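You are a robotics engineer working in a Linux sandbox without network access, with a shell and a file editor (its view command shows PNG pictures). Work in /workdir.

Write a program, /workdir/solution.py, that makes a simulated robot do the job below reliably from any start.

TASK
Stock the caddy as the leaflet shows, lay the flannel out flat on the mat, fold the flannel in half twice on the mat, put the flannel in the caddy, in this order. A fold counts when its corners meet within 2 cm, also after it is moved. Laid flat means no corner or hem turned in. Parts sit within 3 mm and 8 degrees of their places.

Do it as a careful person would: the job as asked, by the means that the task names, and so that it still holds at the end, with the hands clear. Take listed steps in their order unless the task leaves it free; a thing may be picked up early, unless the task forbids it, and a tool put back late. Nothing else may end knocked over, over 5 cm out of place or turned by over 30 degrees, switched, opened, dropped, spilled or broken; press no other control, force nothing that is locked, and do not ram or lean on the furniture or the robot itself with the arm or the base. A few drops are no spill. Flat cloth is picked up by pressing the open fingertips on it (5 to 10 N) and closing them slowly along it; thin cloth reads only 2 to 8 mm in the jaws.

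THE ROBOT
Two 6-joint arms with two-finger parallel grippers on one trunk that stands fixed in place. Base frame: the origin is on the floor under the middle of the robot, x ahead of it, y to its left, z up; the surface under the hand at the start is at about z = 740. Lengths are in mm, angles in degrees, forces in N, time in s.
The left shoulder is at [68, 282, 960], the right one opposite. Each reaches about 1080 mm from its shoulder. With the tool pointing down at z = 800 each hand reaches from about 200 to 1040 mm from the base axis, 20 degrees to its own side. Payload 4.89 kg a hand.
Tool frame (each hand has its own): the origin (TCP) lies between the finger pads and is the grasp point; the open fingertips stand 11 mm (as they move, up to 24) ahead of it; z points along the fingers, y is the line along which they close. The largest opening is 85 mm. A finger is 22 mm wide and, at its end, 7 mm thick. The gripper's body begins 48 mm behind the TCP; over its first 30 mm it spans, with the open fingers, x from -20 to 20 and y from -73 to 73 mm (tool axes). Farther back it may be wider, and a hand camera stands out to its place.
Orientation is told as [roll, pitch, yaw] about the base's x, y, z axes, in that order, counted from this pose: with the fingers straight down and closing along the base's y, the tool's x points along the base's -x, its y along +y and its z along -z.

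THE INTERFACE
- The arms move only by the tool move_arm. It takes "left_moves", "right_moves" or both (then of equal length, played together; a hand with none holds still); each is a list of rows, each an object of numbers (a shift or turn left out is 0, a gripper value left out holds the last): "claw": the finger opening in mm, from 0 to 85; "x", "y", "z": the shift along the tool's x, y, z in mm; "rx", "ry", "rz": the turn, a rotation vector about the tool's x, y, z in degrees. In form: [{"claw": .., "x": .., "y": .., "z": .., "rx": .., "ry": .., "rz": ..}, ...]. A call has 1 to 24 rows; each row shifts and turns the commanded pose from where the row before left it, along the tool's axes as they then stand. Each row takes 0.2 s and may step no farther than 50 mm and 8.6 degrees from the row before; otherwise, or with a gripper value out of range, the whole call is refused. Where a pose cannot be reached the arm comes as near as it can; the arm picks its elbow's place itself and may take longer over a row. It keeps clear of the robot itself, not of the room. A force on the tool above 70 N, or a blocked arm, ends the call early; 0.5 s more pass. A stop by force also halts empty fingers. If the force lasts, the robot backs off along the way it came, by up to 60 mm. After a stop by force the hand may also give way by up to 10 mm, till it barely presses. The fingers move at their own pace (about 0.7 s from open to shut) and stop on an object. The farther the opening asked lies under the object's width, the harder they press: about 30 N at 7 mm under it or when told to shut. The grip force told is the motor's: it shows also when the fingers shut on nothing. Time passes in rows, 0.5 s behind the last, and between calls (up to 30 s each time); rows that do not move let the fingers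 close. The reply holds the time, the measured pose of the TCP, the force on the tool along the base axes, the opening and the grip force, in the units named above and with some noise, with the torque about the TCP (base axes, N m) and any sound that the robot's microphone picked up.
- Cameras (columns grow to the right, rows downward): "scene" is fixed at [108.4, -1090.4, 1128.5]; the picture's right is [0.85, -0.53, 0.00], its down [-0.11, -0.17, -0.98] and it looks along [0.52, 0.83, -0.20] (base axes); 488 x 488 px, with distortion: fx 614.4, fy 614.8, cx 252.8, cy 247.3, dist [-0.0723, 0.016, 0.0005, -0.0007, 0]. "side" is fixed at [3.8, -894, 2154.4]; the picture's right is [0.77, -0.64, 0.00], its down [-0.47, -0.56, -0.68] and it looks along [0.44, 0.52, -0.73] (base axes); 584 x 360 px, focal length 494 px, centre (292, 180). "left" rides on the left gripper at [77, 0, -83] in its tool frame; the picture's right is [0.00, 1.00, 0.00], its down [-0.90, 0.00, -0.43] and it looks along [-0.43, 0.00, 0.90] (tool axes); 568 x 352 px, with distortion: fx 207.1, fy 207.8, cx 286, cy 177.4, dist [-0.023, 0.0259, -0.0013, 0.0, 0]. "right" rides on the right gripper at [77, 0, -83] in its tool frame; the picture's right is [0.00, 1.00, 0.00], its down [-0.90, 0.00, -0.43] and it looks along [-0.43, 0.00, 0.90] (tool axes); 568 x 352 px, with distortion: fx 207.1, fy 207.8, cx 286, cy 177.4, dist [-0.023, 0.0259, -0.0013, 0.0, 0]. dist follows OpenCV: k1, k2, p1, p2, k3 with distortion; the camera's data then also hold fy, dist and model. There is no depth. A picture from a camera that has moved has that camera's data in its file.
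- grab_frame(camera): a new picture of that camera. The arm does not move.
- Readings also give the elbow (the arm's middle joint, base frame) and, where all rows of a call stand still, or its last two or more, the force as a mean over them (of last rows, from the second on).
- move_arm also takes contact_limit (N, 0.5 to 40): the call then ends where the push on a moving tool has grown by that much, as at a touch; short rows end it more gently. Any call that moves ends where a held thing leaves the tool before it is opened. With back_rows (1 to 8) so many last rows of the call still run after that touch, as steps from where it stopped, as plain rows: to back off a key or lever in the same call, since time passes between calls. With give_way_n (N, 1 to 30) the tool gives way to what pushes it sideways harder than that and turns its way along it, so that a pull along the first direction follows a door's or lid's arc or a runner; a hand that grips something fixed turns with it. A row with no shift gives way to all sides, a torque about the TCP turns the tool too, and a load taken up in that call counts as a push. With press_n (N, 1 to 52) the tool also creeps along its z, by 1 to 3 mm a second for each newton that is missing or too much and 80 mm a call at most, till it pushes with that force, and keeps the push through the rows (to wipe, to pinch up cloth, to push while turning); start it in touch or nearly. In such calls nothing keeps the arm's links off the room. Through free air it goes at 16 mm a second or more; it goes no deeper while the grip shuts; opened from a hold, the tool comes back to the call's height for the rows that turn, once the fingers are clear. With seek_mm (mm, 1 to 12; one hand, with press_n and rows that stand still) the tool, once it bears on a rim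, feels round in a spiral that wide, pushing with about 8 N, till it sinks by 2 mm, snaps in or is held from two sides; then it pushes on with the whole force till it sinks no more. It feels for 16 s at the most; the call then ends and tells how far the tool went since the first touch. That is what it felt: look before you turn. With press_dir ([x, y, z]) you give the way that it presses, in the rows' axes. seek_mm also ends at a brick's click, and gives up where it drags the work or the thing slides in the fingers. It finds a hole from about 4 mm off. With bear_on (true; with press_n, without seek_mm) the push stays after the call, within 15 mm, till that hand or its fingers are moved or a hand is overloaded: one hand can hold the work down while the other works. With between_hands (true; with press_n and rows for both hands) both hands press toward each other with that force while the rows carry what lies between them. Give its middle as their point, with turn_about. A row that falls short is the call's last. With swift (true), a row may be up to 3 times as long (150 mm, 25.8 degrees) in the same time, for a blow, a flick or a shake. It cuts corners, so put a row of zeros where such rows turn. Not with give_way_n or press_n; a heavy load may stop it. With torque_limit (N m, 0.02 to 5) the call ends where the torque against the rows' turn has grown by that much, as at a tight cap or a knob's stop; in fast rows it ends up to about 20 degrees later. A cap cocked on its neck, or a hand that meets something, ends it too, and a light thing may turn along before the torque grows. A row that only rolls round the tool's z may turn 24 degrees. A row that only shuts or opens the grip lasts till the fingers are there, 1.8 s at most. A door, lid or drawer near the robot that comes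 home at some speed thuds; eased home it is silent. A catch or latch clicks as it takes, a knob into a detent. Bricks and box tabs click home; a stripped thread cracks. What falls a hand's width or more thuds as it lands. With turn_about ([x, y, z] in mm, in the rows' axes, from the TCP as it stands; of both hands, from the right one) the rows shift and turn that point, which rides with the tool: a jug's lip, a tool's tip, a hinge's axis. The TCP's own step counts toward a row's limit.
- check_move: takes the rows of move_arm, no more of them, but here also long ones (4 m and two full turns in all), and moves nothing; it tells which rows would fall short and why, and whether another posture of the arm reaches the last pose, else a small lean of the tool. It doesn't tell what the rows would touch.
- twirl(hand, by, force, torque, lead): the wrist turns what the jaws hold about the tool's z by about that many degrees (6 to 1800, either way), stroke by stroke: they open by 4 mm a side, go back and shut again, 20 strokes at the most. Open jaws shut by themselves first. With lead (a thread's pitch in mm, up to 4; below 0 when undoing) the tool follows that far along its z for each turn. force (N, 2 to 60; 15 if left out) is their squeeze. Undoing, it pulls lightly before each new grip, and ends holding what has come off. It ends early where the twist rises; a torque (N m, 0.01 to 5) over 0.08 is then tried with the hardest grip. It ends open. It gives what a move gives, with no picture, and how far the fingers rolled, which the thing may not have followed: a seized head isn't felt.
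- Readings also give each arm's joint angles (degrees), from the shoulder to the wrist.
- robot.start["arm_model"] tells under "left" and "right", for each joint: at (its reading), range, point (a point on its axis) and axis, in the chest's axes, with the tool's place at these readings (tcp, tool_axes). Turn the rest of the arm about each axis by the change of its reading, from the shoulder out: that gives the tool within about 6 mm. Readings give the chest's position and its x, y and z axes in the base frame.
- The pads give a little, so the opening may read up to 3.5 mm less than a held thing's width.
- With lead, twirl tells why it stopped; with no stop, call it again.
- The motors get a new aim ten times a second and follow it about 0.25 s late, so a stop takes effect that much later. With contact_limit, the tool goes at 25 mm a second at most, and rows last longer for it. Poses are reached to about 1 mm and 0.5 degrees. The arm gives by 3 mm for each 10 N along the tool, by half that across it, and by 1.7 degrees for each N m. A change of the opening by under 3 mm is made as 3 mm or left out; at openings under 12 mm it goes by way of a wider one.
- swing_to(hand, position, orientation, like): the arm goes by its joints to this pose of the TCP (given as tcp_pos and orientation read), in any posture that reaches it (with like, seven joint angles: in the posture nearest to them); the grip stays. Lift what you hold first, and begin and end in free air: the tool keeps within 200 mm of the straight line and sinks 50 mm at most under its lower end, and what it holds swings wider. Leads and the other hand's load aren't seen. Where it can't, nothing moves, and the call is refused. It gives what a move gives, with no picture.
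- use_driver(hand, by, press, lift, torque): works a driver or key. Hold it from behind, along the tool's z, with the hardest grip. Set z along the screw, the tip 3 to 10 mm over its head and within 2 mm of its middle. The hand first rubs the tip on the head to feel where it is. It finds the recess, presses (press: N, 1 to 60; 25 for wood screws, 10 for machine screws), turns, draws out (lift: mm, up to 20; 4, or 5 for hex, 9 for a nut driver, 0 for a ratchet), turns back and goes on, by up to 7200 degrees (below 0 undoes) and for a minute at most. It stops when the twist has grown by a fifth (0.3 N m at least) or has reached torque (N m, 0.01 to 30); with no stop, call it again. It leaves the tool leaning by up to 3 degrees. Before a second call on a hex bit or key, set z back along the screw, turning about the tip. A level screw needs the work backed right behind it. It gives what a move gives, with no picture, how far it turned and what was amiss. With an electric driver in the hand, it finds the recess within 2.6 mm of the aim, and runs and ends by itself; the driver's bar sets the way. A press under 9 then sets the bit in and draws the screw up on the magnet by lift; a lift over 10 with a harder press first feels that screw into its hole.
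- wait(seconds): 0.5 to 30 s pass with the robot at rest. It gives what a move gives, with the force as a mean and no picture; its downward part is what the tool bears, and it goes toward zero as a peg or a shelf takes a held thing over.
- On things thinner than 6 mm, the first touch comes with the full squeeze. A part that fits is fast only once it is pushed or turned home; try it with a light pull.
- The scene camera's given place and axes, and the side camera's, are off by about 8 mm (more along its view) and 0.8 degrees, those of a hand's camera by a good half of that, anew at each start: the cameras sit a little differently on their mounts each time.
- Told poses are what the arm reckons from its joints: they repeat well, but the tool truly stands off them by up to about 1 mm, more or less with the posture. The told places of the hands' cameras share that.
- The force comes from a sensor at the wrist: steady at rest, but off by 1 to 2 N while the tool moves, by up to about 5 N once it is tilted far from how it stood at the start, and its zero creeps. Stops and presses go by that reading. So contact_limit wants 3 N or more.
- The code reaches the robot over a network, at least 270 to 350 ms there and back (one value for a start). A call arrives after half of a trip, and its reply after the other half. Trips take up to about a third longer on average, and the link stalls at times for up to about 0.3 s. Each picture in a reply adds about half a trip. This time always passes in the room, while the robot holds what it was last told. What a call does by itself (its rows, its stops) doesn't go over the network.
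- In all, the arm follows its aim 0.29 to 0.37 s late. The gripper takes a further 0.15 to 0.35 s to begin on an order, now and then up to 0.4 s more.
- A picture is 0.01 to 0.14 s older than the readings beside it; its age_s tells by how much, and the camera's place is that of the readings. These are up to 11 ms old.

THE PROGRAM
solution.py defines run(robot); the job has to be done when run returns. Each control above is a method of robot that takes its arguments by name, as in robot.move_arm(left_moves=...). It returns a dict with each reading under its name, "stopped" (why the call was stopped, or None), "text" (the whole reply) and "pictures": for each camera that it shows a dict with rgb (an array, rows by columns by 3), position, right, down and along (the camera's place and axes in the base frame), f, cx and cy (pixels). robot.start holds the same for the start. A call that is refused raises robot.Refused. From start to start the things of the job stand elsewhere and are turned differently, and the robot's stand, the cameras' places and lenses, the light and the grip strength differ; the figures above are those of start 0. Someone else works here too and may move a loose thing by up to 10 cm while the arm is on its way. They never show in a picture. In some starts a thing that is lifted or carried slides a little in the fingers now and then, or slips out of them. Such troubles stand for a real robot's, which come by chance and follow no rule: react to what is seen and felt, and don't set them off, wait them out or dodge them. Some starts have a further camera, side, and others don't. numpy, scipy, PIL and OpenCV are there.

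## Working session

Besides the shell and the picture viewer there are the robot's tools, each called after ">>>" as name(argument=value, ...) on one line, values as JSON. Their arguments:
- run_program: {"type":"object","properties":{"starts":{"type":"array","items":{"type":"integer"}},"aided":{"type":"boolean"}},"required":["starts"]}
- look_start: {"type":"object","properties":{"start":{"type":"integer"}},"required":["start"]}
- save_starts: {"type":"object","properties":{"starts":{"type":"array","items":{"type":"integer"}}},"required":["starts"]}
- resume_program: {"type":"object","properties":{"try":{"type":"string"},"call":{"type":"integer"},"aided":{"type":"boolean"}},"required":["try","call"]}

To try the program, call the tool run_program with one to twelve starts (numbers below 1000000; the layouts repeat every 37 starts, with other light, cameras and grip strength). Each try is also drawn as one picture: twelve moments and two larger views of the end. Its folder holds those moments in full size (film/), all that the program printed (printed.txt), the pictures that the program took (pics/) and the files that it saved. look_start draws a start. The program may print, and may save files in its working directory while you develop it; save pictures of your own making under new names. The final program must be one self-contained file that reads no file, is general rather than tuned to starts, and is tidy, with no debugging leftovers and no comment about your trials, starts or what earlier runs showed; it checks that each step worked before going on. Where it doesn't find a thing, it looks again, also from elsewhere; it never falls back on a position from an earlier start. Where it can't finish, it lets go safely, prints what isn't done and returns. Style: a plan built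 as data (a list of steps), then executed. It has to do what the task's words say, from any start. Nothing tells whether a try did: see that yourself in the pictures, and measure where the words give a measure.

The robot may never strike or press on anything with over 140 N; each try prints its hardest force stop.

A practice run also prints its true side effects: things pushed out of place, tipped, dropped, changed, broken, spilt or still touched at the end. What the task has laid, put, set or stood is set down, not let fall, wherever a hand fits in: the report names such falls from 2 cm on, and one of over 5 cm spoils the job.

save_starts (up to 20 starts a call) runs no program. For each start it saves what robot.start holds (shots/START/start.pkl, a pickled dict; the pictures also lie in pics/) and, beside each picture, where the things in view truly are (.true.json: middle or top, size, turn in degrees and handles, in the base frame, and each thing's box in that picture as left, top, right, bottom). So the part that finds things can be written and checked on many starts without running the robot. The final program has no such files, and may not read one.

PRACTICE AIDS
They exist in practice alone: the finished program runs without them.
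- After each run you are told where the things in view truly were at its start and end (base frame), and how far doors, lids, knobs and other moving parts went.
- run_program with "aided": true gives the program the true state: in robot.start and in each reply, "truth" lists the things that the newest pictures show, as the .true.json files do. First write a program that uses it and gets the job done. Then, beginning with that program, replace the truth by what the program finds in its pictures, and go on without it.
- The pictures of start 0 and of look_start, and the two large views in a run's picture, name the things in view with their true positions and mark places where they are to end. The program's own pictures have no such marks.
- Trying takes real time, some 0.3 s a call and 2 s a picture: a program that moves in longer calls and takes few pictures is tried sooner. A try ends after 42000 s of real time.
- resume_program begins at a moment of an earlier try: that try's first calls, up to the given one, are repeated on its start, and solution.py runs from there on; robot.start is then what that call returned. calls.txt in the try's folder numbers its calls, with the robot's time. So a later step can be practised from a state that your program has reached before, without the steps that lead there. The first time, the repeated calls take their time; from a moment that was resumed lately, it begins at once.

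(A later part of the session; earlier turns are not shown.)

```bash
cd /workdir; cat dev/mock.py dev/t48.py dev/t49.py; head -c 1500 dev/states.py; echo; tail -n 25 dev/states.py | cut -c1-250; cat dev/lc.sh; cat dev/pq.py
```

```text
# kinematic dry run of the cloth motions
from lib import *
import numpy as np, traceback
g=load('src/a_core.py','src/b_fit.py','src/d_bench.py','src/c_see.py','src/e_stock.py','src/f_fold.py'); globals().update(g)
g['log']=lambda *a: None
def bend(p):
    a=at_height(heading(p.azimuth),0); f=p.forearm_end-p.elbow; l=p.wrist-p.inner_wrist
    return np.degrees(np.arctan2(f@a,f[2]))%360+np.degrees(np.arctan2(l[2],l@a))
def balls(hand,q,opening):
    p=Posture(hand,q); A=tool_axes(q); out=[]
    def seg(a,b,r,n=8): out.extend([(*x,r) for x in np.linspace(a,b,n)])
    normal=at_height(heading(p.azimuth+90),0)*SIDE[hand]
    seg(shoulder(hand)-138*normal,p.elbow-138*normal,58,14); seg(p.elbow-138*normal,p.elbow,60,4); seg(p.elbow,p.forearm_end,45,14)
    seg(p.forearm_end+30*normal,p.inner_wrist,45,5); seg(p.inner_wrist,p.wrist,45,5); seg(p.wrist-30*A[:,2],q[:3]-100*A[:,2],44,6)
    seg(q[:3]+A@[84,-15,-90],q[:3]+A@[84,15,-90],26,2)
    for s in (1,-1): seg(q[:3]+A@[0,s*(opening/2+3),15],q[:3]+A@[0,s*(opening/4+32),-62],17,5)
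    return np.array(out)
class MockRig(Rig):
    def __init__(s):
        s.q={'left':pose((695,324,985)),'right':pose((628,-202,984))}; s.o=dict(left=85.,right=85.); s.aim=dict(s.q); s.reading={'t':0}; s.stats={}; s.robot=s
    def pose(s,hand,tool=None): return s.q[hand]
    def opening(s,h): return max(s.o[h],2.5)
    def force(s,h): return np.zeros(3)
    def look(s,c): return None
    def wait(s,seconds): pass
    def send(s,rows,**o):
        where='<'.join(f.name for f in traceback.extract_stack()[::-1] if f.filename=='sol' and f.name not in('move','go','carry','follow','grip'))
        n=len(list(rows.values())[0]); assert n<=24
        for k in range(n):
            for h,R in rows.items():
                r=R[k]; d=np.array([r.get(a,0) for a in 'xyz']); w=np.array([r.get(a,0) for a in('rx','ry','rz')])
                assert norm(d)<=50*(3 if o.get("swift") else 1) and norm(w)<=8.6*(3 if o.get("swift") else 1),(where,d,w)
                A=tool_axes(s.q[h]); q=pose_of(frame(s.q[h][:3]+A@d,A@Rotation.from_rotvec(w,degrees=True).as_matrix()))
                q[5]+=360*np.round((s.q[h][5]-q[5])/360); s.q[h]=q; s.o[h]=r.get('claw',s.o[h])
            a,b=(balls(h,s.q[h],s.o[h]) for h in HANDS)
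            gap=(norm(a[:,None,:3]-b[:,:3])-a[:,None,3]-b[:,3]).min()
            P=[Posture(h,s.q[h]) for h in HANDS]
            st=s.stats.setdefault(where,[1e9,1e9,0,1e9,0,0,1e9,1e9,0]); st[8]=max(st[8],*map(bend,P)); pts=np.vstack([carried(frame(s.q[h][:3],tool_axes(s.q[h])),hand_points(s.o[h],0)) for h in HANDS]+[p.underside() for p in P]); st[6]=min(st[6],*[np.maximum(k.gap(pts),pts[:,2]-k.top).min() for k in BLOCKS]); st[7]=min(st[7],np.maximum(pts[:,2]-742,BLOCKS[0].place[0]+32+20-188-25.5-pts[:,0]).min()); st[0]=min(st[0],gap); st[1]=min(st[1],*[p.spare for p in P]); st[2]=max(st[2],*[abs(p.roll) for p in P]); st[3]=min(st[3],*[p.regular for p in P]); st[4]=max(st[4],*[norm(s.q[h][3:5]) for h in HANDS]); st[5]+=1
        s.reading['t']+=0.2*n+0.9
def poly(pts):
    pts=np.array(pts,float); return np.vstack([np.linspace(a,b,int(norm(a-b))) for a,b in zip(pts,np.roll(pts,-1,0))])
class B: pass
BLOCKS=[]
def bench(cx,cy):
    b=Bench(); b.caddy=np.array([cx,cy,0.]); b.mat=np.array([cx+20,cy+345,0.])
    BLOCKS[:]=[Block(np.array([cx+x,cy+y,0.]),np.array(sz,float),top,1.0) for x,y,sz,top in [(-32,113.5,(236,9),771),(-32,-113.5,(236,9),771),(-145.5,0,(9,236),771),(114,0,(72,236),771),(118,0,(36,210),812),(350,0,(60,320),1000)]]
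    return b
def show(rig):
    for k,v in rig.stats.items():
        if v[0]<30 or v[1]<3 or v[2]>165 or v[3]<0.35 or v[6]<8 or v[7]<0 or v[8]>268 or '-v' in sys.argv: print('  ',k,'gap %d spare %d roll %d reg %.2f lean %d rows %d caddy %d low %d bend %d'%tuple(v))
from mock import *
exec(open('/workdir/dev/states.py').read(),g); exec(open('/workdir/dev/'+sys.argv[1]).read(),g); g['where']=lambda: print(traceback.format_exc())
Tip.refound=lambda s,o: s; Tip.squared=lambda s,o: s.point; norm0=norm
R=lambda x,y,a,b: poly([(x,y),(x+a,y),(x+a,y+b),(x,y+b)])
for cxy in [(813,-40),(813,60),(763,-140),(763,60),(813,-90),(763,-40)]:
    V=g['V']
    print(cxy); rig=MockRig(); b=bench(*cxy); f=Folder(rig,b)
    outs=[]; f.outline=lambda h,s,half: outs.pop(0) if half==300 else np.zeros((1,2))
    rig.q['left']=f.reaching("left",(140,180,360),0.0); rig.q['right']=CLEAR.copy(); rig.aim=dict(rig.q)
    outs[:]=[R(30,35,220,310),R(10,35,310,310), R(-42,40,310,155),R(15,40,155,155),R(25,25,155,155)]
    c=f.fold_again(f.fold_once(f.spread()))
    if hasattr(f,'stow'): f.stow(c)
    show(rig); print('   t',round(rig.reading['t']))
# fold_once stations: gap, spare, roll for grip ways
from mock import *
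import itertools
g['V']={}
def stats(f,poses):
    a,b=(balls(h,poses[h],0) for h in HANDS)
    D=(norm(a[:,None,:3]-b[:,:3])-a[:,None,3]-b[:,3]); i,j=np.unravel_index(D.argmin(),D.shape)
    P=[Posture(h,poses[h]) for h in HANDS]
    return D.min(),P[0].spare,P[1].spare,P[0].roll,P[1].roll,bend(P[0]),bend(P[1]),min(p.regular for p in P),i,j
def setg(f,ways,width=310):
    for hand,(toe,yaw) in zip(HANDS,ways):
        slant=11*np.sin(np.radians(toe))
        f.grips[hand]=frame((0,SIDE[hand]*(width/2-20)+slant,slant-17),turn_matrix("x",toe)@turn_matrix("z",yaw)@TOOL_DOWN)@frame(-FINGERTIPS*UP)
if __name__=='__main__':
  for cxy in [(813,60),(763,-140),(763,60),(813,-90)]:
    rig=MockRig(); b=bench(*cxy); f=Folder(rig,b)
    for ways in [((28,-90),(40,90))]:
        setg(f,ways); print(cxy,ways)
        place=np.array([BRINK-18+155,28,-90.]); top=np.array([70,183,0.])
        L=[(np.array([-43.5,183,0]),0,12,54),(top,0,335,20)]+[(top+s*(place-top),20*s,335,20*(1-s)) for s in (.5,.75,1)]+[(place,*s) for s in [(-15, 298, -5), (-115, 250, -15), (-175, 200, -25), (-190, 160, -25), (-70, 80, -20),(-8,27,-30)]]
        for st in L: print('   ',st[0][2],st[1:],'gap %d spare %d %d roll %d %d bend %d %d reg %.2f  %d %d'%stats(f,f.hem_at(*st)))


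STATES = {0: {'mounts': {'left': [1.818, 0.418, -4.957, -0.08, 0.113, 0.121], 'right': [-3.21, -2.054, -1.73, 0.295, -0.123, -0.064]}, 'mat': [783.08, 303.65, 0.03], 'caddy': [763.4, -39.55, 0.02], 'eyes': {'left': [[0.000965, -0.902532, -0.430622, 76.833657], [0.999999, 0.000707, 0.00076, -0.049004], [-0.000382, -0.430623, 0.902532, -83.068415], [0.0, 0.0, 0.0, 1.0]], 'right': [[0.000718, -0.90267, -0.430333, 76.659238], [1.0, 0.000614, 0.000382, -0.111017], [-8e-05, -0.430333, 0.90267, -82.891156], [0.0, 0.0, 0.0, 1.0]]}}, 1: {'mounts': {'left': [7.493, 2.501, -0.83, 0.457, -0.321, 0.447], 'right': [-0.395, 0.352, 0.45, -0.032, -0.471, 0.527]}, 'mat': [831.42, 303.69, -0.12], 'caddy': [812.05, -39.95, -0.11], 'eyes': {'left': [[0.000284, -0.903153, -0.429319, 76.693912], [1.0, 6.3e-05, 0.000529, -0.356844], [-0.00045, -0.429319, 0.903153, -83.236099], [0.0, 0.0, 0.0, 1.0]], 'right': [[0.000558, -0.903044, -0.429547, 76.751699], [1.0, 0.00036, 0.000542, -0.316931], [-0.000335, -0.429548, 0.903044, -82.978584], [0.0, 0.0, 0.0, 1.0]]}}, 3: {'mounts': {'left': [4.334, 1.306, -2.667, -0.609, -0.037, 0.664], 'right': [0.99, 1.545, 0.652, -0.256, -0.345, 0.32]}, 'mat': [783.14, 205.42, -0.22], 'caddy': [762.4, -140.17, -0.17], 'eyes': {'left': [[-0.000186, -0.902411, -0.430877, 77.19375], [1.0, 0.000205, -0.000861, 0.061273], [0.000865, -0.430877, 0.90241, -83.137517], [0.0, 0.0, 0.0, 1.0]], 'right': [[-6e-06, -0.902656, -0.430364, 77.128928], [1.0, 8.3e-05, -0.000189, -0.026575


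STATES = {0: {'mounts': {'left': [1.818, 0.418, -4.957, -0.08, 0.113, 0.121], 'right': [-3.21, -2.054, -1.73, 0.295, -0.123, -0.064]}, 'mat': [783.08, 303.65, 0.03], 'caddy': [763.4, -39.55, 0.02], 'eyes': {'left': [[0.000965, -0.902532, -0.430622, 7
STARTS = {0: [695, 324, 986, 628, -202, 984], 1: [564, 289, 1055, 413, -585, 1089], 3: [599, 292, 1086, 713, -360, 1031], 5: [671, 332, 1032, 628, -161, 1057], 6: [647, 395, 1076, 429, -557, 1110], 8: [580, 433, 1075, 617, -78, 994], 9: [644, 279, 10


def where():
    import traceback
    log("MISHAP", " < ".join(f"{f.name}:{f.lineno}" for f in traceback.extract_tb(__import__("sys").exc_info()[2])))


def known(robot, rig, bench, start=None):
    if start is None:
        here = np.r_[robot.start["left_tcp_pos"], robot.start["right_tcp_pos"]]
        start = min(STARTS, key=lambda s: norm(here - STARTS[s]))
    state = STATES[start]
    rig.mounts = {k: np.array(v) for k, v in state["mounts"].items()}
    rig.eyes = {k: np.array(v) for k, v in state["eyes"].items()}
    bench.mat, bench.caddy = np.array(state["mat"]), np.array(state["caddy"])
    log("calibration 1", [0] * 12 + state["mat"])
    return start
#!/bin/bash
# compact cloth log
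awk '/^   t /{t=$2; if ($0 ~ /force|block|left the/) printf " [[%s]]",substr($0,1,90); next} /^OVERVIEW/{ov=1;next} /^   pic/{ if(ov){printf "\n%d ov%s:%s",t,$2,$NF; ov=0}; next} /^HOLDS/{printf " %s%s%s",substr($2,1,1),$3,($4?"/"$4:"")} /^TAIL /{printf " tail%d",$NF} /^SPAN/{printf " span%d",$2} /^HEM/{printf " hem%d/%s",$2,$3} /^IRON/{printf " iron"} /^LAY/{printf " %s%s%d",$2,(NF>3?$3:""),$NF} /^(MISHAP|LOST|SHORT|FOLDED|STOW|FLAT)/{printf " %s",$0}' runs/$1/log.txt | sed 's/np.float64//g; s/  */ /g' | cut -c1-${2:-230}; echo
# usage: pq.py out-cols scale crop run:idx,idx run:idx ...   (crop: c = centre crop, f = full)
import sys,pickle
sys.path.insert(0,'/workdir/dev')
from mont import mont
import numpy as np
from PIL import Image, ImageDraw
cols,sc,crop=int(sys.argv[1]),float(sys.argv[2]),sys.argv[3]
ims=[]
for a in sys.argv[4:]:
    run,idx=a.split(':')
    P=pickle.load(open(f'/workdir/runs/{run}/pics.pkl','rb'))
    I=[]
    for t in idx.split(','):
        if '-' in t[1:]: x,y=t.split('-'); I+=list(range(int(x),int(y)+1))
        else: I.append(int(t))
    for i in I:
        if i>=len(P): continue
        im=Image.fromarray(P[i]['rgb'])
        if P[i]['cam'] in('left','right'):
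            im=im.rotate(180)
            if crop=='c': im=im.crop((142,50,422,270))
        elif crop=='c': im=im.crop((130,120,410,340))
        else: im=im.crop((0,60,488,412))
        ImageDraw.Draw(im).text((3,im.size[1]-12),f"{run[8:]} {i} {P[i]['cam']}",fill=(255,60,60))
        ims.append(np.array(im))
mont(ims,'/workdir/v/a.png',cols,sc)
```

```bash
cd /workdir; for r in runs/041_*; do echo "== $r"; dev/lc.sh $(basename $r) 330; done 2>&1 | cut -c1-330
```

```text
== runs/041_start0

4 ov0:0.18 hem188/0.19 l0.0 l4.0 tail318 l2.9 tail394 r6.8 triangle418
122 ov7:0.43
132 ov8:0.5 l2.5 span242 edge281
180 ov10:0.74 hem293/0.77 MISHAP spread:1583 < fling:1549 < overhang:1430
229 ov15:0.74 hem287/0.76 SHORT fell short MISHAP spread:1583 < fling:1549 < take_by_faces:1444 < go:1280
272 ov19:0.74 hem287/0.77 MISHAP spread:1583 < fling:1549 < overhang:1430
320 ov24:0.74 hem289/0.77 SHORT fell short MISHAP spread:1583 < fling:1549 < take_by_faces:1444 < go:1280
354 ov27:0.74 MISHAP run:1708 < spread:1575

== runs/041_start1

6 ov0:0.18 hem205/0.18 l3.1 tail370 l2.8 tail423 r2.5 triangle429
104 ov6:0.47
115 ov7:0.46 l3.1 span277 edge286
152 ov9:0.64 hem282/0.67 r1.6 l3.1 edge265
203 ov12:0.72 hem304/0.75 MISHAP spread:1583 < fling:1549 < overhang:1430
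261 ov17:0.71 hem299/0.73 MISHAP spread:1583 < fling:1549 < overhang:1430
312 ov22:0.71 hem298/0.73 MISHAP spread:1583 < fling:1549 < overhang:1430
364 ov27:0.71 MISHAP run:1708 < spread:1575

== runs/041_start13

4 ov0:0.17 hem162/0.17 l2.8 tail392 r2.8 triangle426
83 ov4:0.45
94 ov5:0.57 l2.3 span270 edge288
137 ov7:0.62 hem305/0.65 r9.2 l2.8 edge302
188 ov10:0.7 hem304/0.72 MISHAP spread:1583 < fling:1549 < overhang:1430
247 ov15:0.68 hem306/0.71 f2.1 LOST MISHAP spread:1583 < fling:1549 < take_by_faces:1447 < carry:1287
306 ov19:0.22 hem131/0.23 l4.4 tail305 l7.1 tail328 l2.3 tail397 r3.2 triangle416
458 ov27:0.41
469 ov28:0.53 l2.1 span242 edge252
511 ov30:0.6 MISHAP run:1708 < spread:1575

== runs/041_start14

6 ov0:0.19 hem180/0.2 l1.5 [[ t 25.3 w 14 n 23 stopped in row 12 (left hand): the held thing left the tool; the comm]] SHORT stopped in row 12 (left hand): the held thing left the tool; the commanded pose is now the measured one MISHAP spread:1580 < open_up:1506 < take_diagonal:1494 < draw_out:1485 < carry:1284 < go:1280
36 ov2:0.3 hem291/0.3 l3.3 tail367 l1.9 tail426 r2.2 triangle424
146 ov8:0.51
157 ov9:0.56 l1.5 span280 edge289
200 ov11:0.73 hem308/0.76 SHORT fell short MISHAP spread:1583 < fling:1549 < take_by_faces:1444 < go:1280
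248 ov14:0.81 hem307/0.84 SHORT fell short MISHAP spread:1583 < fling:1549 < take_by_faces:1444 < go:1280
282 ov16:0.81 hem308/0.84 SHORT fell short MISHAP spread:1583 < fling:1549 < take_by_faces:1444 < go:1280
317 ov18:0.81 hem308/0.84 SHORT fell short MISHAP spread:1583 < fling:1549 < take_by_faces:1444 < go:1280
351 ov20:0.81 MISHAP run:1708 < spread:1575

== runs/041_start15

5 ov0:0.17 hem185/0.19 l2.4 tail330 l3.6 tail422 r2.8 triangle427
111 ov6:0.47
122 ov7:0.57 l2.4 span281 edge292
165 ov9:0.67 hem303/0.69 MISHAP spread:1583 < fling:1549 < overhang:1430
222 ov14:0.62 hem309/0.65 r3.6 l2.8 edge292
276 ov17:0.68 hem302/0.71 l2.8 tail386 l3.2 tail368 l3.6 tail416 r2.8 triangle427
430 ov25:0.48
441 ov26:0.57 l1.6 span266 edge277
479 ov28:0.61 MISHAP run:1708 < spread:1575

== runs/041_start18

4 ov0:0.18 hem166/0.2 l3.2 tail341 l2.4 tail431 r2.4 triangle423
101 ov6:0.51
111 ov7:0.59 l3.2 span291 edge295
150 ov9:0.7 hem308/0.72 SHORT fell short MISHAP spread:1583 < fling:1549 < take_by_faces:1444 < go:1280
185 ov11:0.88 FLAT? 0.92 [293.9 322.8 271.9 310. ] 21.31 [10.9 18.7 6.4 3.4] hem309/0.92 SHORT fell short MISHAP spread:1583 < fling:1549 < take_by_faces:1444 < go:1280
219 ov13:0.89 FLAT? 0.93 [299.4 321. 272.7 311. ] 18.84 [12.2 17. 6.4 0.4] hem308/0.93 SHORT fell short MISHAP spread:1583 < fling:1549 < take_by_faces:1444 < go:1280
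253 ov15:0.89 FLAT? 0.93 [299.5 321.2 272.2 310.9] 19.99 [12.4 15.4 6.8 0.4] hem307/0.93 SHORT fell short MISHAP spread:1583 < fling:1549 < take_by_faces:1444 < go:1280
285 ov17:0.9 FLAT? 0.93 [298.5 320.5 275.6 310.8] 20.27 [11.6 15.4 6.5 0.4] hem307/0.93 SHORT fell short MISHAP spread:1583 < fling:1549 < take_by_faces:1444 < go:1280
318 ov19:0.9 FLAT? 0.92 [298. 319.2 274.6 311.1] 17.88 [12.6 14.1 5.7 1.8] hem307/0.92 SHORT fell short MISHAP spread:1583 < fling:1549 < take_by_faces:1444 < go:1280
351 ov21:0.89 FLAT? 0.92 [296.7 319. 275.8 310.7] 17.44 [11.8 13.2 5.4 2.3] MISHAP run:1708 < spread:1575

== runs/041_start24

5 ov0:0.18 hem204/0.2 l4.5 tail368 l2.9 tail389 l3.5 tail369 l3.8 tail401 r3.2 triangle419
185 ov10:0.47
196 ov11:0.53 l1.9 span263 edge288
238 ov13:0.69 hem305/0.72 f1.9 LOST MISHAP spread:1583 < fling:1549 < take_by_faces:1447 < carry:1287
304 ov18:0.23 hem125/0.24 l3.2 tail405 r0.0 SHORT fell short MISHAP spread:1580 < open_up:1506 < take_diagonal:1498 < take:1335 < go:1280 SHORT fell short MISHAP spread:1572 < overview:1295 < go:1280 SHORT fell short MISHAP spread:1572 < overview:1295 < go:1280 SHORT fell short MISHAP spread:1572 < overview:1295 < go:1280 SHORT 

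== runs/041_start3

4 ov0:0.18 hem182/0.19 l2.4 tail351 l2.4 tail391 r3.6 triangle400
106 ov6:0.44
116 ov7:0.49 l2.4 span227 edge245
159 ov9:0.44 hem174/0.48 l2.4 tail415 r1.6 triangle429
226 ov13:0.45
236 ov14:0.53 l2.8 span277 edge287
278 ov16:0.66 hem309/0.69 f0.0/1.6 LOST MISHAP spread:1583 < fling:1549 < take_by_faces:1447 < carry:1287
334 ov20:0.29 MISHAP run:1708 < spread:1575

== runs/041_start5

4 ov0:0.16 hem155/0.17 l3.3 tail299 l3.0 tail424 r0.0 r0.0 r0.0 MISHAP spread:1580 < open_up:1506 < take_diagonal:1498 < take:1338
122 ov9:0.27 hem237/0.28 l8.1 tail354 l3.0 tail422 r1.9 triangle424
223 ov15:0.48
233 ov16:0.54 l2.2 span278 edge289
276 ov18:0.7 hem301/0.74 MISHAP spread:1583 < fling:1549 < overhang:1430
328 ov23:0.7 hem299/0.72 MISHAP spread:1583 < fling:1549 < overhang:1430
376 ov28:0.69 MISHAP run:1708 < spread:1575

== runs/041_start6

6 ov0:0.18 hem206/0.19 l3.7 tail329 l2.1 tail397 r2.3 triangle424
120 ov6:0.48
130 ov7:0.57 l2.1 span268 edge278
174 ov9:0.69 hem304/0.71 SHORT fell short MISHAP spread:1583 < fling:1549 < take_by_faces:1444 < go:1280
240 ov14:0.71 hem306/0.74 MISHAP spread:1583 < fling:1549 < overhang:1430
293 ov19:0.71 hem305/0.74 MISHAP spread:1583 < fling:1549 < overhang:1430
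346 ov24:0.71 MISHAP run:1708 < spread:1575

== runs/041_start8

5 ov0:0.18 hem212/0.2 l2.8 tail402 SHORT fell short MISHAP spread:1580 < open_up:1506 < take_diagonal:1498 < take:1319 < go:1280
61 ov3:0.21 hem101/0.22 l3.7 tail369 l2.8 tail366 l2.3 tail393 r1.6 triangle425
210 ov11:0.42
221 ov12:0.53 l2.1 span264 edge267
256 ov14:0.72 hem302/0.77 f2.1/1.6 fling9
310 ov18:0.99 FLAT? 1.04 [318.1 313.6 318.2 316.9] 8.44 [2.8 8.4 2.5 0.5] f1.6/1.6
393 ov31:0.51 FOLDED [317.7 161.1 321.6 156.9] [[-42.0, 49.0], [274.0, 22.0], [283.0, 183.0], [-38.0, 206.0]] f2.1/1.6 SHORT fell short MISHAP run:1708 < fold_again:1641 < release_hem:1454 < go:1280

== runs/041_start9

7 ov0:0.16 hem178/0.18 l1.9 tail319 l3.1 tail344 l2.4 tail388 r2.4 triangle423
149 ov8:0.54
159 ov9:0.54 l3.6 span281 edge299
202 ov11:0.71 hem308/0.75 f1.6/1.6 fling7
249 ov15:1.0 FLAT? 1.03 [318. 311.7 315.8 317.2] 5.4 [2.3 5.4 5. 1.2] MISHAP run:1708 < fold_once:1614 < overhang:1427 < near_ends:1413 < squared:860 < refound:853 < offsets:848
```

```bash
cd /workdir; grep -v "^   pic.*scene" runs/041_start8/log.txt | tail -n 62 | cut -c1-260; cat dev/t52.py
```

```text
   t 318.2 w 17 n 11 {'press_n': 3.0}  R [649.1 259.  767.3  -0.1   0.2  -0.1] F[3.4 0.2 3.8] o0.0 g33.9 L [647.7 541.8 768.    0.2   0.2   0. ] F[ 3.2 -0.8  3.7] o0.0 g33.8
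   ASTRAY right [ 1.1  1.  -5.8 -0.1  0.2 -0.2] ["left joints allow a turn about the tool's z of: [150.0, -200.0]"]
   ASTRAY left [ 0.1 -0.8 -5.1  0.2  0.2 -0.1] ["left joints allow a turn about the tool's z of: [150.0, -200.0]"]
   t 319.4 w 7 n 1   R [647.1 257.5 809.2  -0.3   0.1  -0.1] F[-0.3  0.4 -1.1] o0.0 g33.7 L [647.1 543.2 809.4  -0.1  -0.2   0.5] F[ 0.   0.1 -0.7] o0.0 g33.3
   t 322.3 w 4 n 10   L [654.8 401.3 911.7  -0.1  -0.2   0.6] F[ 0.2 -0.1 -0.3] o84.9 g0.0 R [ 599.6 -119.6  949.7   -0.4   -0.    20.1] F[-0.1  0.3 -0.2] o0.0 g33.9
   pic 19 left [[913, 241, 743], [909, 553, 751], [597, 557, 741], [600, 244, 744]] 752.0 0.99
ENDS [-46.5  36.3] [-48.5 349.3]
   t 326.5 w 4 n 13   L [646.5 499.8 884.   17.5  20.5  73.3] F[-0.5 -0.3 -0.6] o44.4 g0.1 R [634.9 167.  893.3  15.2  31.3  81.1] F[-0.7 -1.  -0.7] o44.4 g0.0
   t 329.9 w 3 n 12   L [592.  530.3 755.9  49.4  30.6 103.7] F[-1.1 -0.6 -2.1] o44.4 g0.1 R [593.  253.3 756.   43.2  45.7 111.6] F[-1.  -1.5 -2.2] o44.4 g0.0
   t 332.6 w 7 n 2   L [591.9 530.1 755.9  49.5  30.5 103.6] F[-1.5 -0.8 -2.5] o1.6 g42.1 R [592.8 253.5 756.   43.1  45.7 111.5] F[-1.  -1.4 -2.4] o1.6 g41.6
HOLDS faces 1.6 1.6
   t 333.8 w 5 n 1   L [599.8 529.8 794.7  47.7  30.1 103.2] F[-0.4 -0.5 -2.7] o1.6 g41.8 R [601.4 253.5 793.7  41.7  45.4 110.6] F[-0.4  0.1 -2.3] o1.6 g41.6
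   t 338.1 w 25 n 16   L [ 784.5  477.2 1080.8   22.7   18.9   71.1] F[-0.7 -0.1 -1.3] o1.6 g42.0 R [ 679.4  223.7 1080.8   26.8   32.6   73.4] F[ 0.1  0.  -1.4] o1.6 g41.8
   t 342.1 w 28 n 15   L [ 887.8  200.2 1080.3   25.8   -0.1   -0.2] F[-0.3  0.  -1.8] o1.6 g41.6 R [ 613.   202.1 1081.5   40.    -0.     0.2] F[-0.2 -0.6 -0.8] o1.6 g41.8
   t 346.8 w 40 n 14   L [887.8 351.7 999.1  26.4  16.   -4.3] F[-0.6 -0.5 -1.5] o1.6 g41.8 R [612.2 352.9 998.8  40.2  14.2  -6.1] F[-1.  -0.9 -0.8] o1.6 g42.0
   t 351.5 w 43 n 14   L [888.  314.6 825.5  26.6  18.8  -4.6] F[-0.2  0.2 -1.4] o1.6 g41.8 R [612.  314.8 825.1  40.4  16.4  -7.3] F[ 0.2 -0.6 -1.3] o1.6 g42.1
   pic 21 right [[599, 255, 726], [905, 248, 752], [914, 319, 813], [602, 319, 814]] 814.0 0.54
   pic 22 left [[599, 255, 726], [905, 248, 752], [914, 319, 813], [602, 319, 814]] 814.0 0.54
LOWER [-59.5  47. ] [262.5  38. ] [np.float64(8.5), np.float64(1.0)]
   t 354.8 w 25 n 3   L [888.5 285.6 946.   26.1   9.6  -2.2] F[-0.3  0.2 -1.7] o1.6 g41.5 R [612.6 284.1 948.   40.2   8.5  -3.3] F[-0.7 -0.9 -1.5] o1.6 g41.7
   t 359.4 w 73 n 17   L [ 904.7  290.2 1021.4   26.1    9.5   -2.3] F[-0.6 -0.2 -1.5] o1.6 g41.7 R [ 628.   289.5 1022.7   40.3    8.7   -3.1] F[-0.6  0.  -0.6] o1.6 g41.8
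   t 363.9 w 65 n 17   L [904.  314.3 826.   26.6  18.8  -4.5] F[-0.6  0.3 -1.5] o1.6 g41.8 R [628.3 313.8 827.6  40.7  17.1  -7.1] F[-0.7  0.  -1.4] o1.6 g42.2
   pic 24 right [[611, 252, 737], [922, 249, 750], [931, 318, 814], [618, 318, 816]] 816.0 0.55
   pic 25 left [[611, 252, 737], [922, 249, 750], [931, 318, 814], [618, 318, 816]] 816.0 0.55
LOWER [-35.5  43. ] [280.5  40. ] [np.float64(5.8), np.float64(0.0)]
   t 367.3 w 26 n 3   L [904.3 286.1 947.2  25.9   9.1  -2.6] F[-0.8  0.2 -1.5] o1.6 g42.1 R [629.  285.3 947.6  39.9   8.3  -3.4] F[-1.  -0.6 -1.4] o1.6 g42.3
   t 372.6 w 63 n 17   L [ 896.9  289.9 1021.4   25.9    8.9   -2.6] F[-0.2 -0.4 -1.7] o1.6 g42.2 R [ 620.9  290.3 1022.1   40.2    8.1   -3.6] F[-1.  -0.7 -1.6] o1.6 g41.8
   t 377.9 w 38 n 17   L [895.8 315.3 826.1  26.2  18.3  -4.6] F[-0.7  0.  -1.2] o1.6 g42.0 R [620.8 314.3 827.3  40.4  16.4  -7.2] F[-0.8 -0.6 -0.5] o1.6 g41.6
   pic 27 right [[605, 255, 733], [915, 249, 746], [923, 318, 814], [611, 318, 816]] 816.0 0.55
   pic 28 left [[605, 255, 733], [915, 249, 746], [923, 318, 814], [611, 318, 816]] 816.0 0.55
LOWER [-45.5  46. ] [274.5  41. ] [np.float64(6.4), np.float64(1.4)]
   t 381.9 w 10 n 7   L [889.  246.  772.3  27.3  24.7  -7.2] F[-0.4  0.1 -1.3] o1.6 g41.9 R [614.1 248.6 773.3  41.9  21.6 -10.7] F[-0.5 -0.2 -1.2] o1.6 g41.8
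   pic 29 left [[605, 255, 734], [915, 248, 745], [916, 250, 762], [604, 254, 763]] 763.0 0.51
   pic 30 right [[605, 256, 734], [915, 248, 745], [916, 250, 762], [604, 254, 763]] 763.0 0.51
   t 384.9 w 9 n 1   L [889.1 246.2 773.2  27.3  24.8  -7.2] F[0.2 1.2 0. ] o14.5 g0.1 R [614.  248.7 773.5  41.9  21.6 -10.7] F[-0.7 -0.2 -1.2] o14.5 g0.1
   t 387.6 w 8 n 8   L [889.5 246.1 887.1  26.5  13.6  -4.4] F[-0.7  0.3 -1.6] o14.7 g0.1 R [613.9 249.9 888.1  40.3  12.3  -6.4] F[-1.6 -1.  -0.4] o14.5 g0.1
   t 393.0 w 6 n 10   L [ 783.5  384.6 1102.7   -0.1    0.1    0.1] F[ 0.1  0.3 -0.5] o84.9 g0.0 R [ 601.  -120.6  948.8   -0.1    0.1   20.1] F[-0.3 -0.2  0.3] o14.5 g0.1
OVERVIEW
   pic 31 left [[608, 254, 730], [915, 230, 744], [915, 230, 749], [603, 253, 740]] 753.0 0.51
FOLDED [317.7 161.1 321.6 156.9] [[-42.0, 49.0], [274.0, 22.0], [283.0, 183.0], [-38.0, 206.0]]
   t 396.0 w 3 n 7   L [654.8 333.7 911.2  -0.    0.1   0.1] F[ 0.   0.3 -0.3] o84.9 g0.1 R [ 600.9 -120.6  948.8   -0.1    0.1   20.1] F[ 0.1 -0.1  0.4] o14.5 g0.1
   pic 32 left [[608, 254, 730], [915, 230, 744], [915, 230, 749], [603, 253, 740]] 753.0 0.51
ENDS [-42.1  44.6] [-37.1 200.6]
   t 400.3 w 4 n 13   L [651.9 370.7 891.4  18.2  -0.5 -66.4] F[-0.1  0.2 -1. ] o44.9 g0.1 R [635.7 154.4 899.2  15.1  32.3 -53.5] F[-0.2 -1.1 -1.7] o44.4 g0.1
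   t 404.8 w 5 n 13   L [593.9 386.5 761.3  54.3  -1.5 -91.8] F[-1.5 -0.3 -2.8] o44.9 g0.0 R [595.7 262.  760.1  43.   48.8 -68.5] F[-1.8 -1.7 -2.2] o44.4 g0.0
   t 406.8 w 6 n 2   L [593.9 386.5 761.3  54.2  -1.5 -91.8] F[-1.  -0.4 -2.6] o2.1 g42.1 R [595.7 262.  760.4  43.   48.8 -68.5] F[-1.6 -1.6 -1.4] o1.6 g41.6
HOLDS faces 2.1 1.6
   t 408.9 w 10 n 1   L [602.7 386.4 799.6  52.3  -1.5 -91.7] F[-1.1 -0.7 -3.3] o2.1 g42.0 R [603.7 260.9 798.4  41.7  48.6 -69.5] F[-0.7  0.6 -2.7] o1.6 g41.9
   t 413.2 w 25 n 16   L [737.3 386.3 865.1   5.2   0.  -90. ] F[-0.4 -0.6  0.1] o1.6 g41.9 R [739.  260.4 861.8   3.9  44.5 -87.8] F[-0.4  0.2 -2.6] o1.6 g41.6
   pic 34 right [[732, 256, 842], [821, 235, 744], [823, 235, 748], [740, 254, 847]] 848.0 0.27
   pic 35 left [[732, 256, 842], [821, 235, 744], [823, 235, 748], [740, 254, 847]] 848.0 0.27
LOWER [183.   45.5] [191.  187.6] [np.float64(2.2), np.float64(6.0)]
   t 417.6 w 19 n 9   L [827.8 387.9 788.5   5.1  -0.4 -92.8] F[-0.9 -0.8 -0.3] o1.6 g41.5 R [820.8 261.8 784.1   6.3  43.8 -91.3] F[-0.4  0.8 -1.2] o1.6 g42.0
   pic 36 left [[813, 258, 765], [821, 235, 743], [823, 234, 745], [822, 255, 770]] 770.0 0.25
   pic 37 right [[813, 258, 765], [821, 235, 743], [823, 234, 745], [821, 255, 770]] 770.0 0.25
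   t 420.2 w 14 n 1   L [827.7 387.9 788.4   4.7  -0.  -92.8] F[-0.4  0.4 -0.4] o14.7 g0.0 R [820.6 261.9 784.1   6.3  43.8 -91.2] F[-0.4 -0.1 -1.2] o14.7 g0.0
   t 421.6 w 12 n 8   L [851.3 386.5 787.9   4.7  -0.1 -93.3] F[ 0.4  0.6 -0.6] o14.7 g0.0 R [838.3 261.2 784.4   6.3  43.8 -91.2] F[ 0.3 -0.6 -1.9] o14.7 g0.0
   ASTRAY left [  23.5   -1.5 -107.5   -0.3    0.2   -0.2] ['right hand out of reach, approached as far as the arm can: row 2 (row 2: joint 3 at its end (1 is at the shoulder); short by 7.0 mm and 0.0 degrees)']
   ASTRAY right [  17.    -1.8 -106.9   -0.1   -0.    -0.1] ['right hand out of reach, approached as far as the arm can: row 2 (row 2: joint 3 at its end (1 is at the shoulder); short by 7.0 mm and 0.0 degrees)']
SHORT fell short
MISHAP run:1708 < fold_again:1641 < release_hem:1454 < go:1280

import re,sys,glob,numpy as np
for f in sorted(glob.glob('/workdir/runs/04[01]_*/log.txt')):
    L=open(f).read().split('\n'); last=None; out=[]
    def hands(l): return {m[0]:(np.array(m[1].split(),float),np.array(m[2].split(),float)) for m in re.findall(r'([LR]) \[([^\]]*)\] F\[([^\]]*)\]',l)}
    def corners(l): return np.array(eval(l[l.index('[['):l.index(']]')+2]),float)
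    for i,l in enumerate(L):
        if l.startswith('   pic') and '[[' in l: last=corners(l)
        if "'press_n': 3.0" in l:
            nxt=next((k for k in L[i:] if k.startswith('   pic') and '[[' in k),None)
            a,b=hands(L[i-1]),hands(l); c=corners(nxt)
            for h in b:
                if h not in a: continue
                way=(b[h][0]-a[h][0])[:2]; k=np.linalg.norm(last[:,:2]-a[h][0][:2],axis=1).argmin()
                got=(c[k]-last[k])[:2]@way/np.linalg.norm(way)
                if np.linalg.norm(way)>20: out.append('%s%s %d/%d z%.1f F%.1f/%.1f'%(h,'a' if abs(way[1])>abs(way[0]) else '',got,np.linalg.norm(way),b[h][0][2]-766.3,np.linalg.norm((b[h][1]-a[h][1])[:2]),b[h][1][2]-a[h][1][2]))
    print(f[14:-8],' | '.join(out))
```

```bash
cd /workdir; python dev/t52.py | cut -c1-420; grep -n "ENDS" runs/041_start{0,1,3,5,6,9,13,14,15,18,24}/log.txt | sed 's/runs.041_//; s/.log.txt//' | awk -F: '{s[$1]=s[$1] " " $3} END{for(k in s) print k, s[k]}' | sed 's/ENDS/|/g; s/  */ /g' | cut -c1-400
```

```text
040_start8 R 78/77 z1.0 F3.7/4.2 | L 68/76 z1.8 F2.9/3.4 | R 74/74 z1.1 F2.4/1.9 | L 82/83 z2.0 F2.9/2.2
041_start0 L 5/69 z0.8 F3.5/3.1 | R 79/90 z0.9 F2.0/2.0 | L 40/62 z0.9 F2.3/2.7 | L 6/22 z1.3 F1.1/1.5
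041_start1 L 47/69 z3.4 F3.7/3.7 | R 25/58 z0.5 F2.5/2.9 | L 79/93 z0.8 F2.4/3.9 | R 15/32 z0.7 F3.0/3.1
041_start13 La 0/69 z0.9 F3.0/2.9 | R 88/103 z0.6 F2.7/3.2 | L 104/118 z1.0 F2.5/3.8 | La 2/70 z0.6 F3.5/4.6
041_start14 La 66/70 z1.8 F2.5/2.6 | R 54/74 z1.5 F1.8/2.6 | L 53/74 z1.6 F3.2/3.6 | R 8/20 z1.5 F2.0/2.2
041_start15 La 1/69 z0.9 F3.1/3.1 | R 54/93 z0.1 F2.2/2.1 | L 73/87 z1.1 F2.8/1.6 | R 4/29 z0.2 F2.9/3.0 | La 60/70 z1.2 F3.1/3.3
041_start18 La 1/69 z1.2 F2.9/2.1 | R 65/82 z1.2 F2.2/2.5 | L 59/71 z0.9 F3.3/1.7
041_start24 La 60/69 z1.5 F3.6/2.7 | R 86/103 z1.0 F2.6/3.2 | L 49/58 z1.0 F3.0/4.5
041_start3 La 1/69 z1.4 F3.1/2.9 | La 1/69 z1.1 F2.8/2.7 | R 67/81 z1.1 F2.0/2.4 | L 65/83 z0.9 F2.6/3.3
041_start5 La 1/69 z1.3 F3.5/1.2 | R 80/93 z0.9 F1.9/2.8 | L 27/67 z1.1 F1.4/2.1 | L 6/38 z1.2 F3.0/3.1 | L 5/30 z1.1 F4.0/3.3 | L 1/25 z1.2 F3.4/3.3 | L 0/28 z1.3 F1.1/0.9 | L 2/24 z1.0 F1.8/3.3 | L 0/21 z1.4 F2.2/2.3 | L 0/20 z1.1 F1.7/2.4
041_start6 La 67/69 z0.6 F3.5/3.7 | R 69/91 z1.0 F1.9/2.7 | L 39/63 z0.7 F3.1/4.5 | L 21/25 z0.9 F2.9/3.9
041_start8 L 4/69 z2.0 F1.7/0.8 | R 73/75 z0.8 F4.4/3.5 | L 70/72 z1.8 F2.6/2.4 | R 54/54 z1.0 F3.5/4.3 | L 52/53 z1.7 F2.6/3.7
041_start9 La 56/69 z1.3 F3.1/3.3 | R 59/61 z0.3 F3.4/3.7 | L 71/86 z1.3 F2.6/2.6 | R 11/56 z0.6 F1.6/0.6 | L 42/59 z1.0 F2.5/2.3
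start24 | [-35.5 25.8] [-39.5 329.8] | [-33.5 25.8] [-38.5 329.8] | [-34.5 25.5] [-39.5 329.5] | [-38.5 26.3] [-38. 330.3]
start15 | [-16.5 28.8] [-27.5 339.8] | [-26.5 29. ] [-39.5 339. ] | [-33. 29.6] [-40.5 338.6] | [-32.5 30.8] [-40.5 338.8]
start0 | [-37.5 13.4] [-24.5 322.4] | [-38. 13.4] [-33. 320.4] | [-38.2 12.1] [-32.2 320.1] | [-38.4 12.4] [-33.4 317.4] | [-44.5 15.1] [-34.5 318.1] | [-44.5 14.9] [-35.5 317.9] | [-45. 14.4] [-36. 317.4] | [-44.1 14.3] [-35.1 317.3] | [-44.3 14. ] [-35.3 317. ] | [-43.9 13.7] [-34.4 317.7] | [-44.2 14. ] [-35.2 318. ] | [-44.4 13.9] [-35.4 317.9] | [-45. 14.1] [-36. 318.1]
start1 | [-13.5 27.2] [-35.5 336.2] | [-33. 30.] [-35. 338.] | [-32.5 29.9] [-39.5 335.9] | [-33. 29.6] [-40. 335.6] | [-33.5 29.6] [-41.5 335.6] | [-32. 29.4] [-41. 335.4] | [-32.8 30.1] [-40.8 336.1] | [-32.6 29.8] [-41.6 335.8] | [-33.2 29.5] [-41.1 335.5] | [-32.8 29.2] [-41.8 335.2] | [-33.2 28.9] [-41.2 335.9] | [-33.8 29.2] [-41.8 336.2]
start18 | [-41.5 28.5] [-36.5 338.5] | [-45.5 28.7] [-44.5 337.7] | [-44.8 28.9] [-43.8 336.9] | [-46. 29.5] [-45. 337.5] | [-44. 30.8] [-44. 338.8] | [-44. 30.9] [-44.5 337.9]
start3 | [-35.5 25.1] [-33.5 337.1] | [-35. 25.3] [-36. 335.3] | [-38.2 26.1] [-36.2 336.1]
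start5 | [-36.5 21.8] [ -7.5 329.3] | [-35.5 20.4] [-15.5 329.4] | [-36. 20.6] [-20. 327.6] | [-36.2 20.7] [-21.3 326.7] | [-35.5 22.1] [-21.5 327.1] | [-35. 20.2] [-25. 326.2] | [-35.5 21.2] [-25.5 326.2] | [-36. 20.2] [-26. 325.2]
start6 | [-27.5 21.7] [-20.5 329.7] | [-34.5 23.2] [-43.5 332.2] | [-35. 22.5] [-43. 331.5] | [-35.8 22.7] [-42.8 331.7] | [-34.2 22.9] [-43.2 331.9] | [-34.9 23.2] [-43.9 332.2] | [-35.2 22.5] [-43.2 331.5] | [-33.8 22.8] [-42.8 331.8] | [-34.5 22.9] [-42.5 331.9] | [-34.5 23.2] [-43.5 332.2] | [-35. 22.5] [-43. 332.5] | [-34.7 23.3] [-43.7 332.3]
start9 | [-45.5 38.3] [-37.5 353.3]
start13 | [-32.5 33.8] [-33.5 345.8] | [-32.5 36.7] [-34.5 345.7] | [-36.5 39.2] [-33.5 345.2] | [-36.5 39.4] [-35.5 345.4] | [-36.8 38.6] [-34.8 345.6] | [-36.7 38.3] [-34.2 345.3] | [-36.6 38. ] [-35.6 345. ]
start14 | [-26.5 27.1] [-26.5 340.1] | [-40.5 26.6] [-42.5 338.6] | [-40.3 27. ] [-42.3 339. ] | [-39.9 27.3] [-42.9 338.3] | [-39.9 27.2] [-42.9 339.2]
```

```bash
cd /workdir; ls runs | sed 's/_start.*//' | sort | uniq -c | tail -n 8 | tr '\n' ' '; for r in 037 038 039 041; do echo "== $r"; grep -h "^TAIL " runs/${r}_*/log.txt | tr -d '[]' | awk '{printf "(%d,%d|%d|%d) ",$2,$3,$4,$5}'; echo; done; grep -A9 "def draw_out" dev/f_fold_v5.txt | cut -c1-200; sed -n 1,30p runs/041_start8/log.txt | cut -c1-220
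```

```text
      1 034       1 035       1 036       1 037      12 038       1 039       1 040      12 041 == 037

== 038
(703,149|52|334) (616,146|55|393) (783,173|76|297) (686,250|51|311) (774,159|35|313) (761,123|28|350) (685,71|50|399) (588,153|32|420) (703,273|47|315) (595,267|42|395) (706,293|26|332) (674,187|45|432) (716,174|37|417) (734,196|41|388) (752,251|63|333) (725,282|26|326) (699,256|52|363) (701,95|53|340) (639,65|43|401) (714,191|52|364) (700,186|37|377) (728,124|41|410) (724,210|43|343) (621,211|43|417) (649,82|28|346) (614,6|50|425) (658,217|25|314) (582,126|58|432) (691,232|36|315) (675,221|62|334) (638,142|47|418) (651,204|46|433) (609,180|33|322) (552,160|47|382) (669,-4|57|400) 
== 039

== 041
(99,96|37|318) (7,78|56|394) (127,15|46|370) (-37,89|43|423) (28,58|20|392) (96,116|61|305) (142,54|61|328) (63,24|39|397) (107,30|55|367) (-29,72|42|426) (81,95|36|330) (-7,54|38|422) (0,99|53|386) (26,97|27|368) (52,8|49|416) (112,58|53|341) (2,32|45|431) (61,63|30|368) (18,76|56|389) (48,73|23|369) (41,36|34|401) (-51,142|40|405) (43,103|29|351) (42,48|53|391) (-34,98|42|415) (126,99|54|299) (-62,124|26|424) (105,46|72|354) (-30,80|48|422) (127,62|62|329) (-21,111|35|397) (-54,155|53|402) (-2,132|51|369) (92,41|38|366) (-8,100|33|393) (48,147|31|319) (90,70|34|344) (0,97|47|388) 
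    def draw_out(self, tip):
        """Lift the flannel by this tip and draw it across the mat; returns its outline round the tail, by the right hand."""
        def along_diagonal(ahead, rise):
            return self.held("left", self.on_mat(HOME + (0, 15) + ahead * heading(45), rise), self.yaw + 225)

        self.take({"left": tip}, bite=14.0)
        self.carry({"left": [shifted(self.rig.aim["left"], 150 * UP), along_diagonal(40, 435)]}, step=40)
        self.shake(lambda offset: {"left": along_diagonal(40 + offset, 435)})
        self.carry({"left": [along_diagonal(-35, 435)] * 4 + [along_diagonal(15, 385), along_diagonal(250, 170), along_diagonal(385, 25)]}, step=35)
        self.go({"right": [leant_to_reach("right", self.on_mat(HOME + 10, 200), 45.0)]}, claw={"right": STRADDLE})
calibration 1 [0, 0, 0, 0, 0, 0, 0, 0, 0, 0, 0, 0, 832.27, 404.19, 0.08]
VARIANT {'flings': 3, 'short': -6, 'sided': 0, 'tilt': 0, 'bite': 30, 'toe': 30}
   t 2.8 w 3 n 9   L [ 639.9  480.4 1000.3   -0.1    0.     0. ] F[-0.2 -0.7  0.1] o85.1 g0.0 R [ 639.4 -420.8  999.9    0.     0.1    0. ] F[-0.1 -0.7 -0.4] o85.1 g0.2
   t 5.6 w 3 n 8   L [ 784.2  386.2 1102.6   -0.1    0.1   -0. ] F[-0.3  0.3  0.1] o85.1 g0.0 R [ 599.4 -119.3  949.8    0.    -0.1   19.7] F[-0.1 -0.1 -0.9] o85.1 g0.0
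OVERVIEW
   pic 0 left [[884, 495, 754], [864, 398, 743], [881, 261, 743], [936, 411, 743]] 810.0 0.18
HEM 212.89 0.2 28.19
   t 10.2 w 4 n 12   L [884.4 276.1 842.8   0.1  -0.   75.4] F[0.  0.3 0.9] o39.6 g0.0
   pic 1 left [[884, 495, 754], [864, 398, 743], [881, 261, 743], [936, 411, 743]] 810.0 0.18
PINCH left [236.4  56.4] [236.9  55.7] 75.05 0.0
   t 12.4 w 3 n 3   L [884.4 275.1 768.8  -0.2   0.3  74.8] F[0.2 0.2 0.1] o39.6 g0.1
   t 20.9 w 42 n 7 {'press_n': 5.0, 'press_dir': [-0.0, -0.0, 1.0]}  L [885.4 274.6 768.4   0.4   0.2  75.1] F[1.5 0.  4.9] o2.8 g5.3
   t 22.2 w 7 n 1   L [884.7 275.2 769.7   0.1  -0.1  75.1] F[0.4 0.  0.1] o2.8 g5.4
HOLDS left 2.8
   t 26.9 w 40 n 18   L [ 788.7  292.2 1070.2   -0.5    0.   -38. ] F[ 0.5  0.  -0.2] o2.8 g3.9
   t 31.3 w 41 n 17   L [ 651.8  253.7 1199.4   -0.4    0.  -135.1] F[-0.2 -0.5 -0.2] o2.8 g4.5
   t 35.7 w 34 n 17   L [ 945.6  548.1  786.7   -0.5   -0.1 -135.1] F[-0.5 -0.3  0.3] o2.8 g5.0
   t 38.8 w 22 n 9   R [684.1 266.3 941.3   6.9   7.4  45. ] F[-0.5 -0.1 -0.5] o50.4 g0.1
TAILPIC
   pic 2 right [[580, 399, 737], [770, 355, 743], [950, 552, 777], [780, 356, 743]] 779.0 0.38
TAIL [-54.2 155.2] 53.18 402.15
   t 41.5 w 16 n 7   R [604.3 356.6 905.1   8.1  10.6  52.1] F[-0.3 -0.4 -0.7] o40.5 g0.0
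   ASTRAY right [  8.5 -12.   59.9   0.9   1.   -1.2] ['right hand out of reach, approached as far as the arm can: row 5 (row 5: the arm would meet the other arm; short by 16.0 mm and 1.0 degrees)']
SHORT fell short
MISHAP spread:1580 < open_up:1506 < take_diagonal:1498 < take:1319 < go:1280
   t 43.1 w 12 n 1   R [604.6 356.3 905.1   8.   10.8  52.6] F[ 0.2 -0.8 -0.3] o50.4 g0.0
   t 47.9 w 37 n 19   R [ 643.  -420.6  998.     0.2    0.3    0.3] F[-0.2 -0.4  0. ] o50.4 g0.0
   t 52.1 w 29 n 16   L [ 851.6  424.2 1081.3   -0.5    0.    -4.1] F[-0.1  0.2 -0.4] o2.8 g5.1
   t 56.3 w 26 n 16   L [713.1 276.8 788.8  -0.4  -0.1  45. ] F[ 0.  -0.4 -0.1] o2.8 g4.4
   t 58.1 w 8 n 1   L [713.1 276.9 788.6  -0.4  -0.1  45. ] F[-0.1 -0.4  0.4] o49.7 g0.1
```

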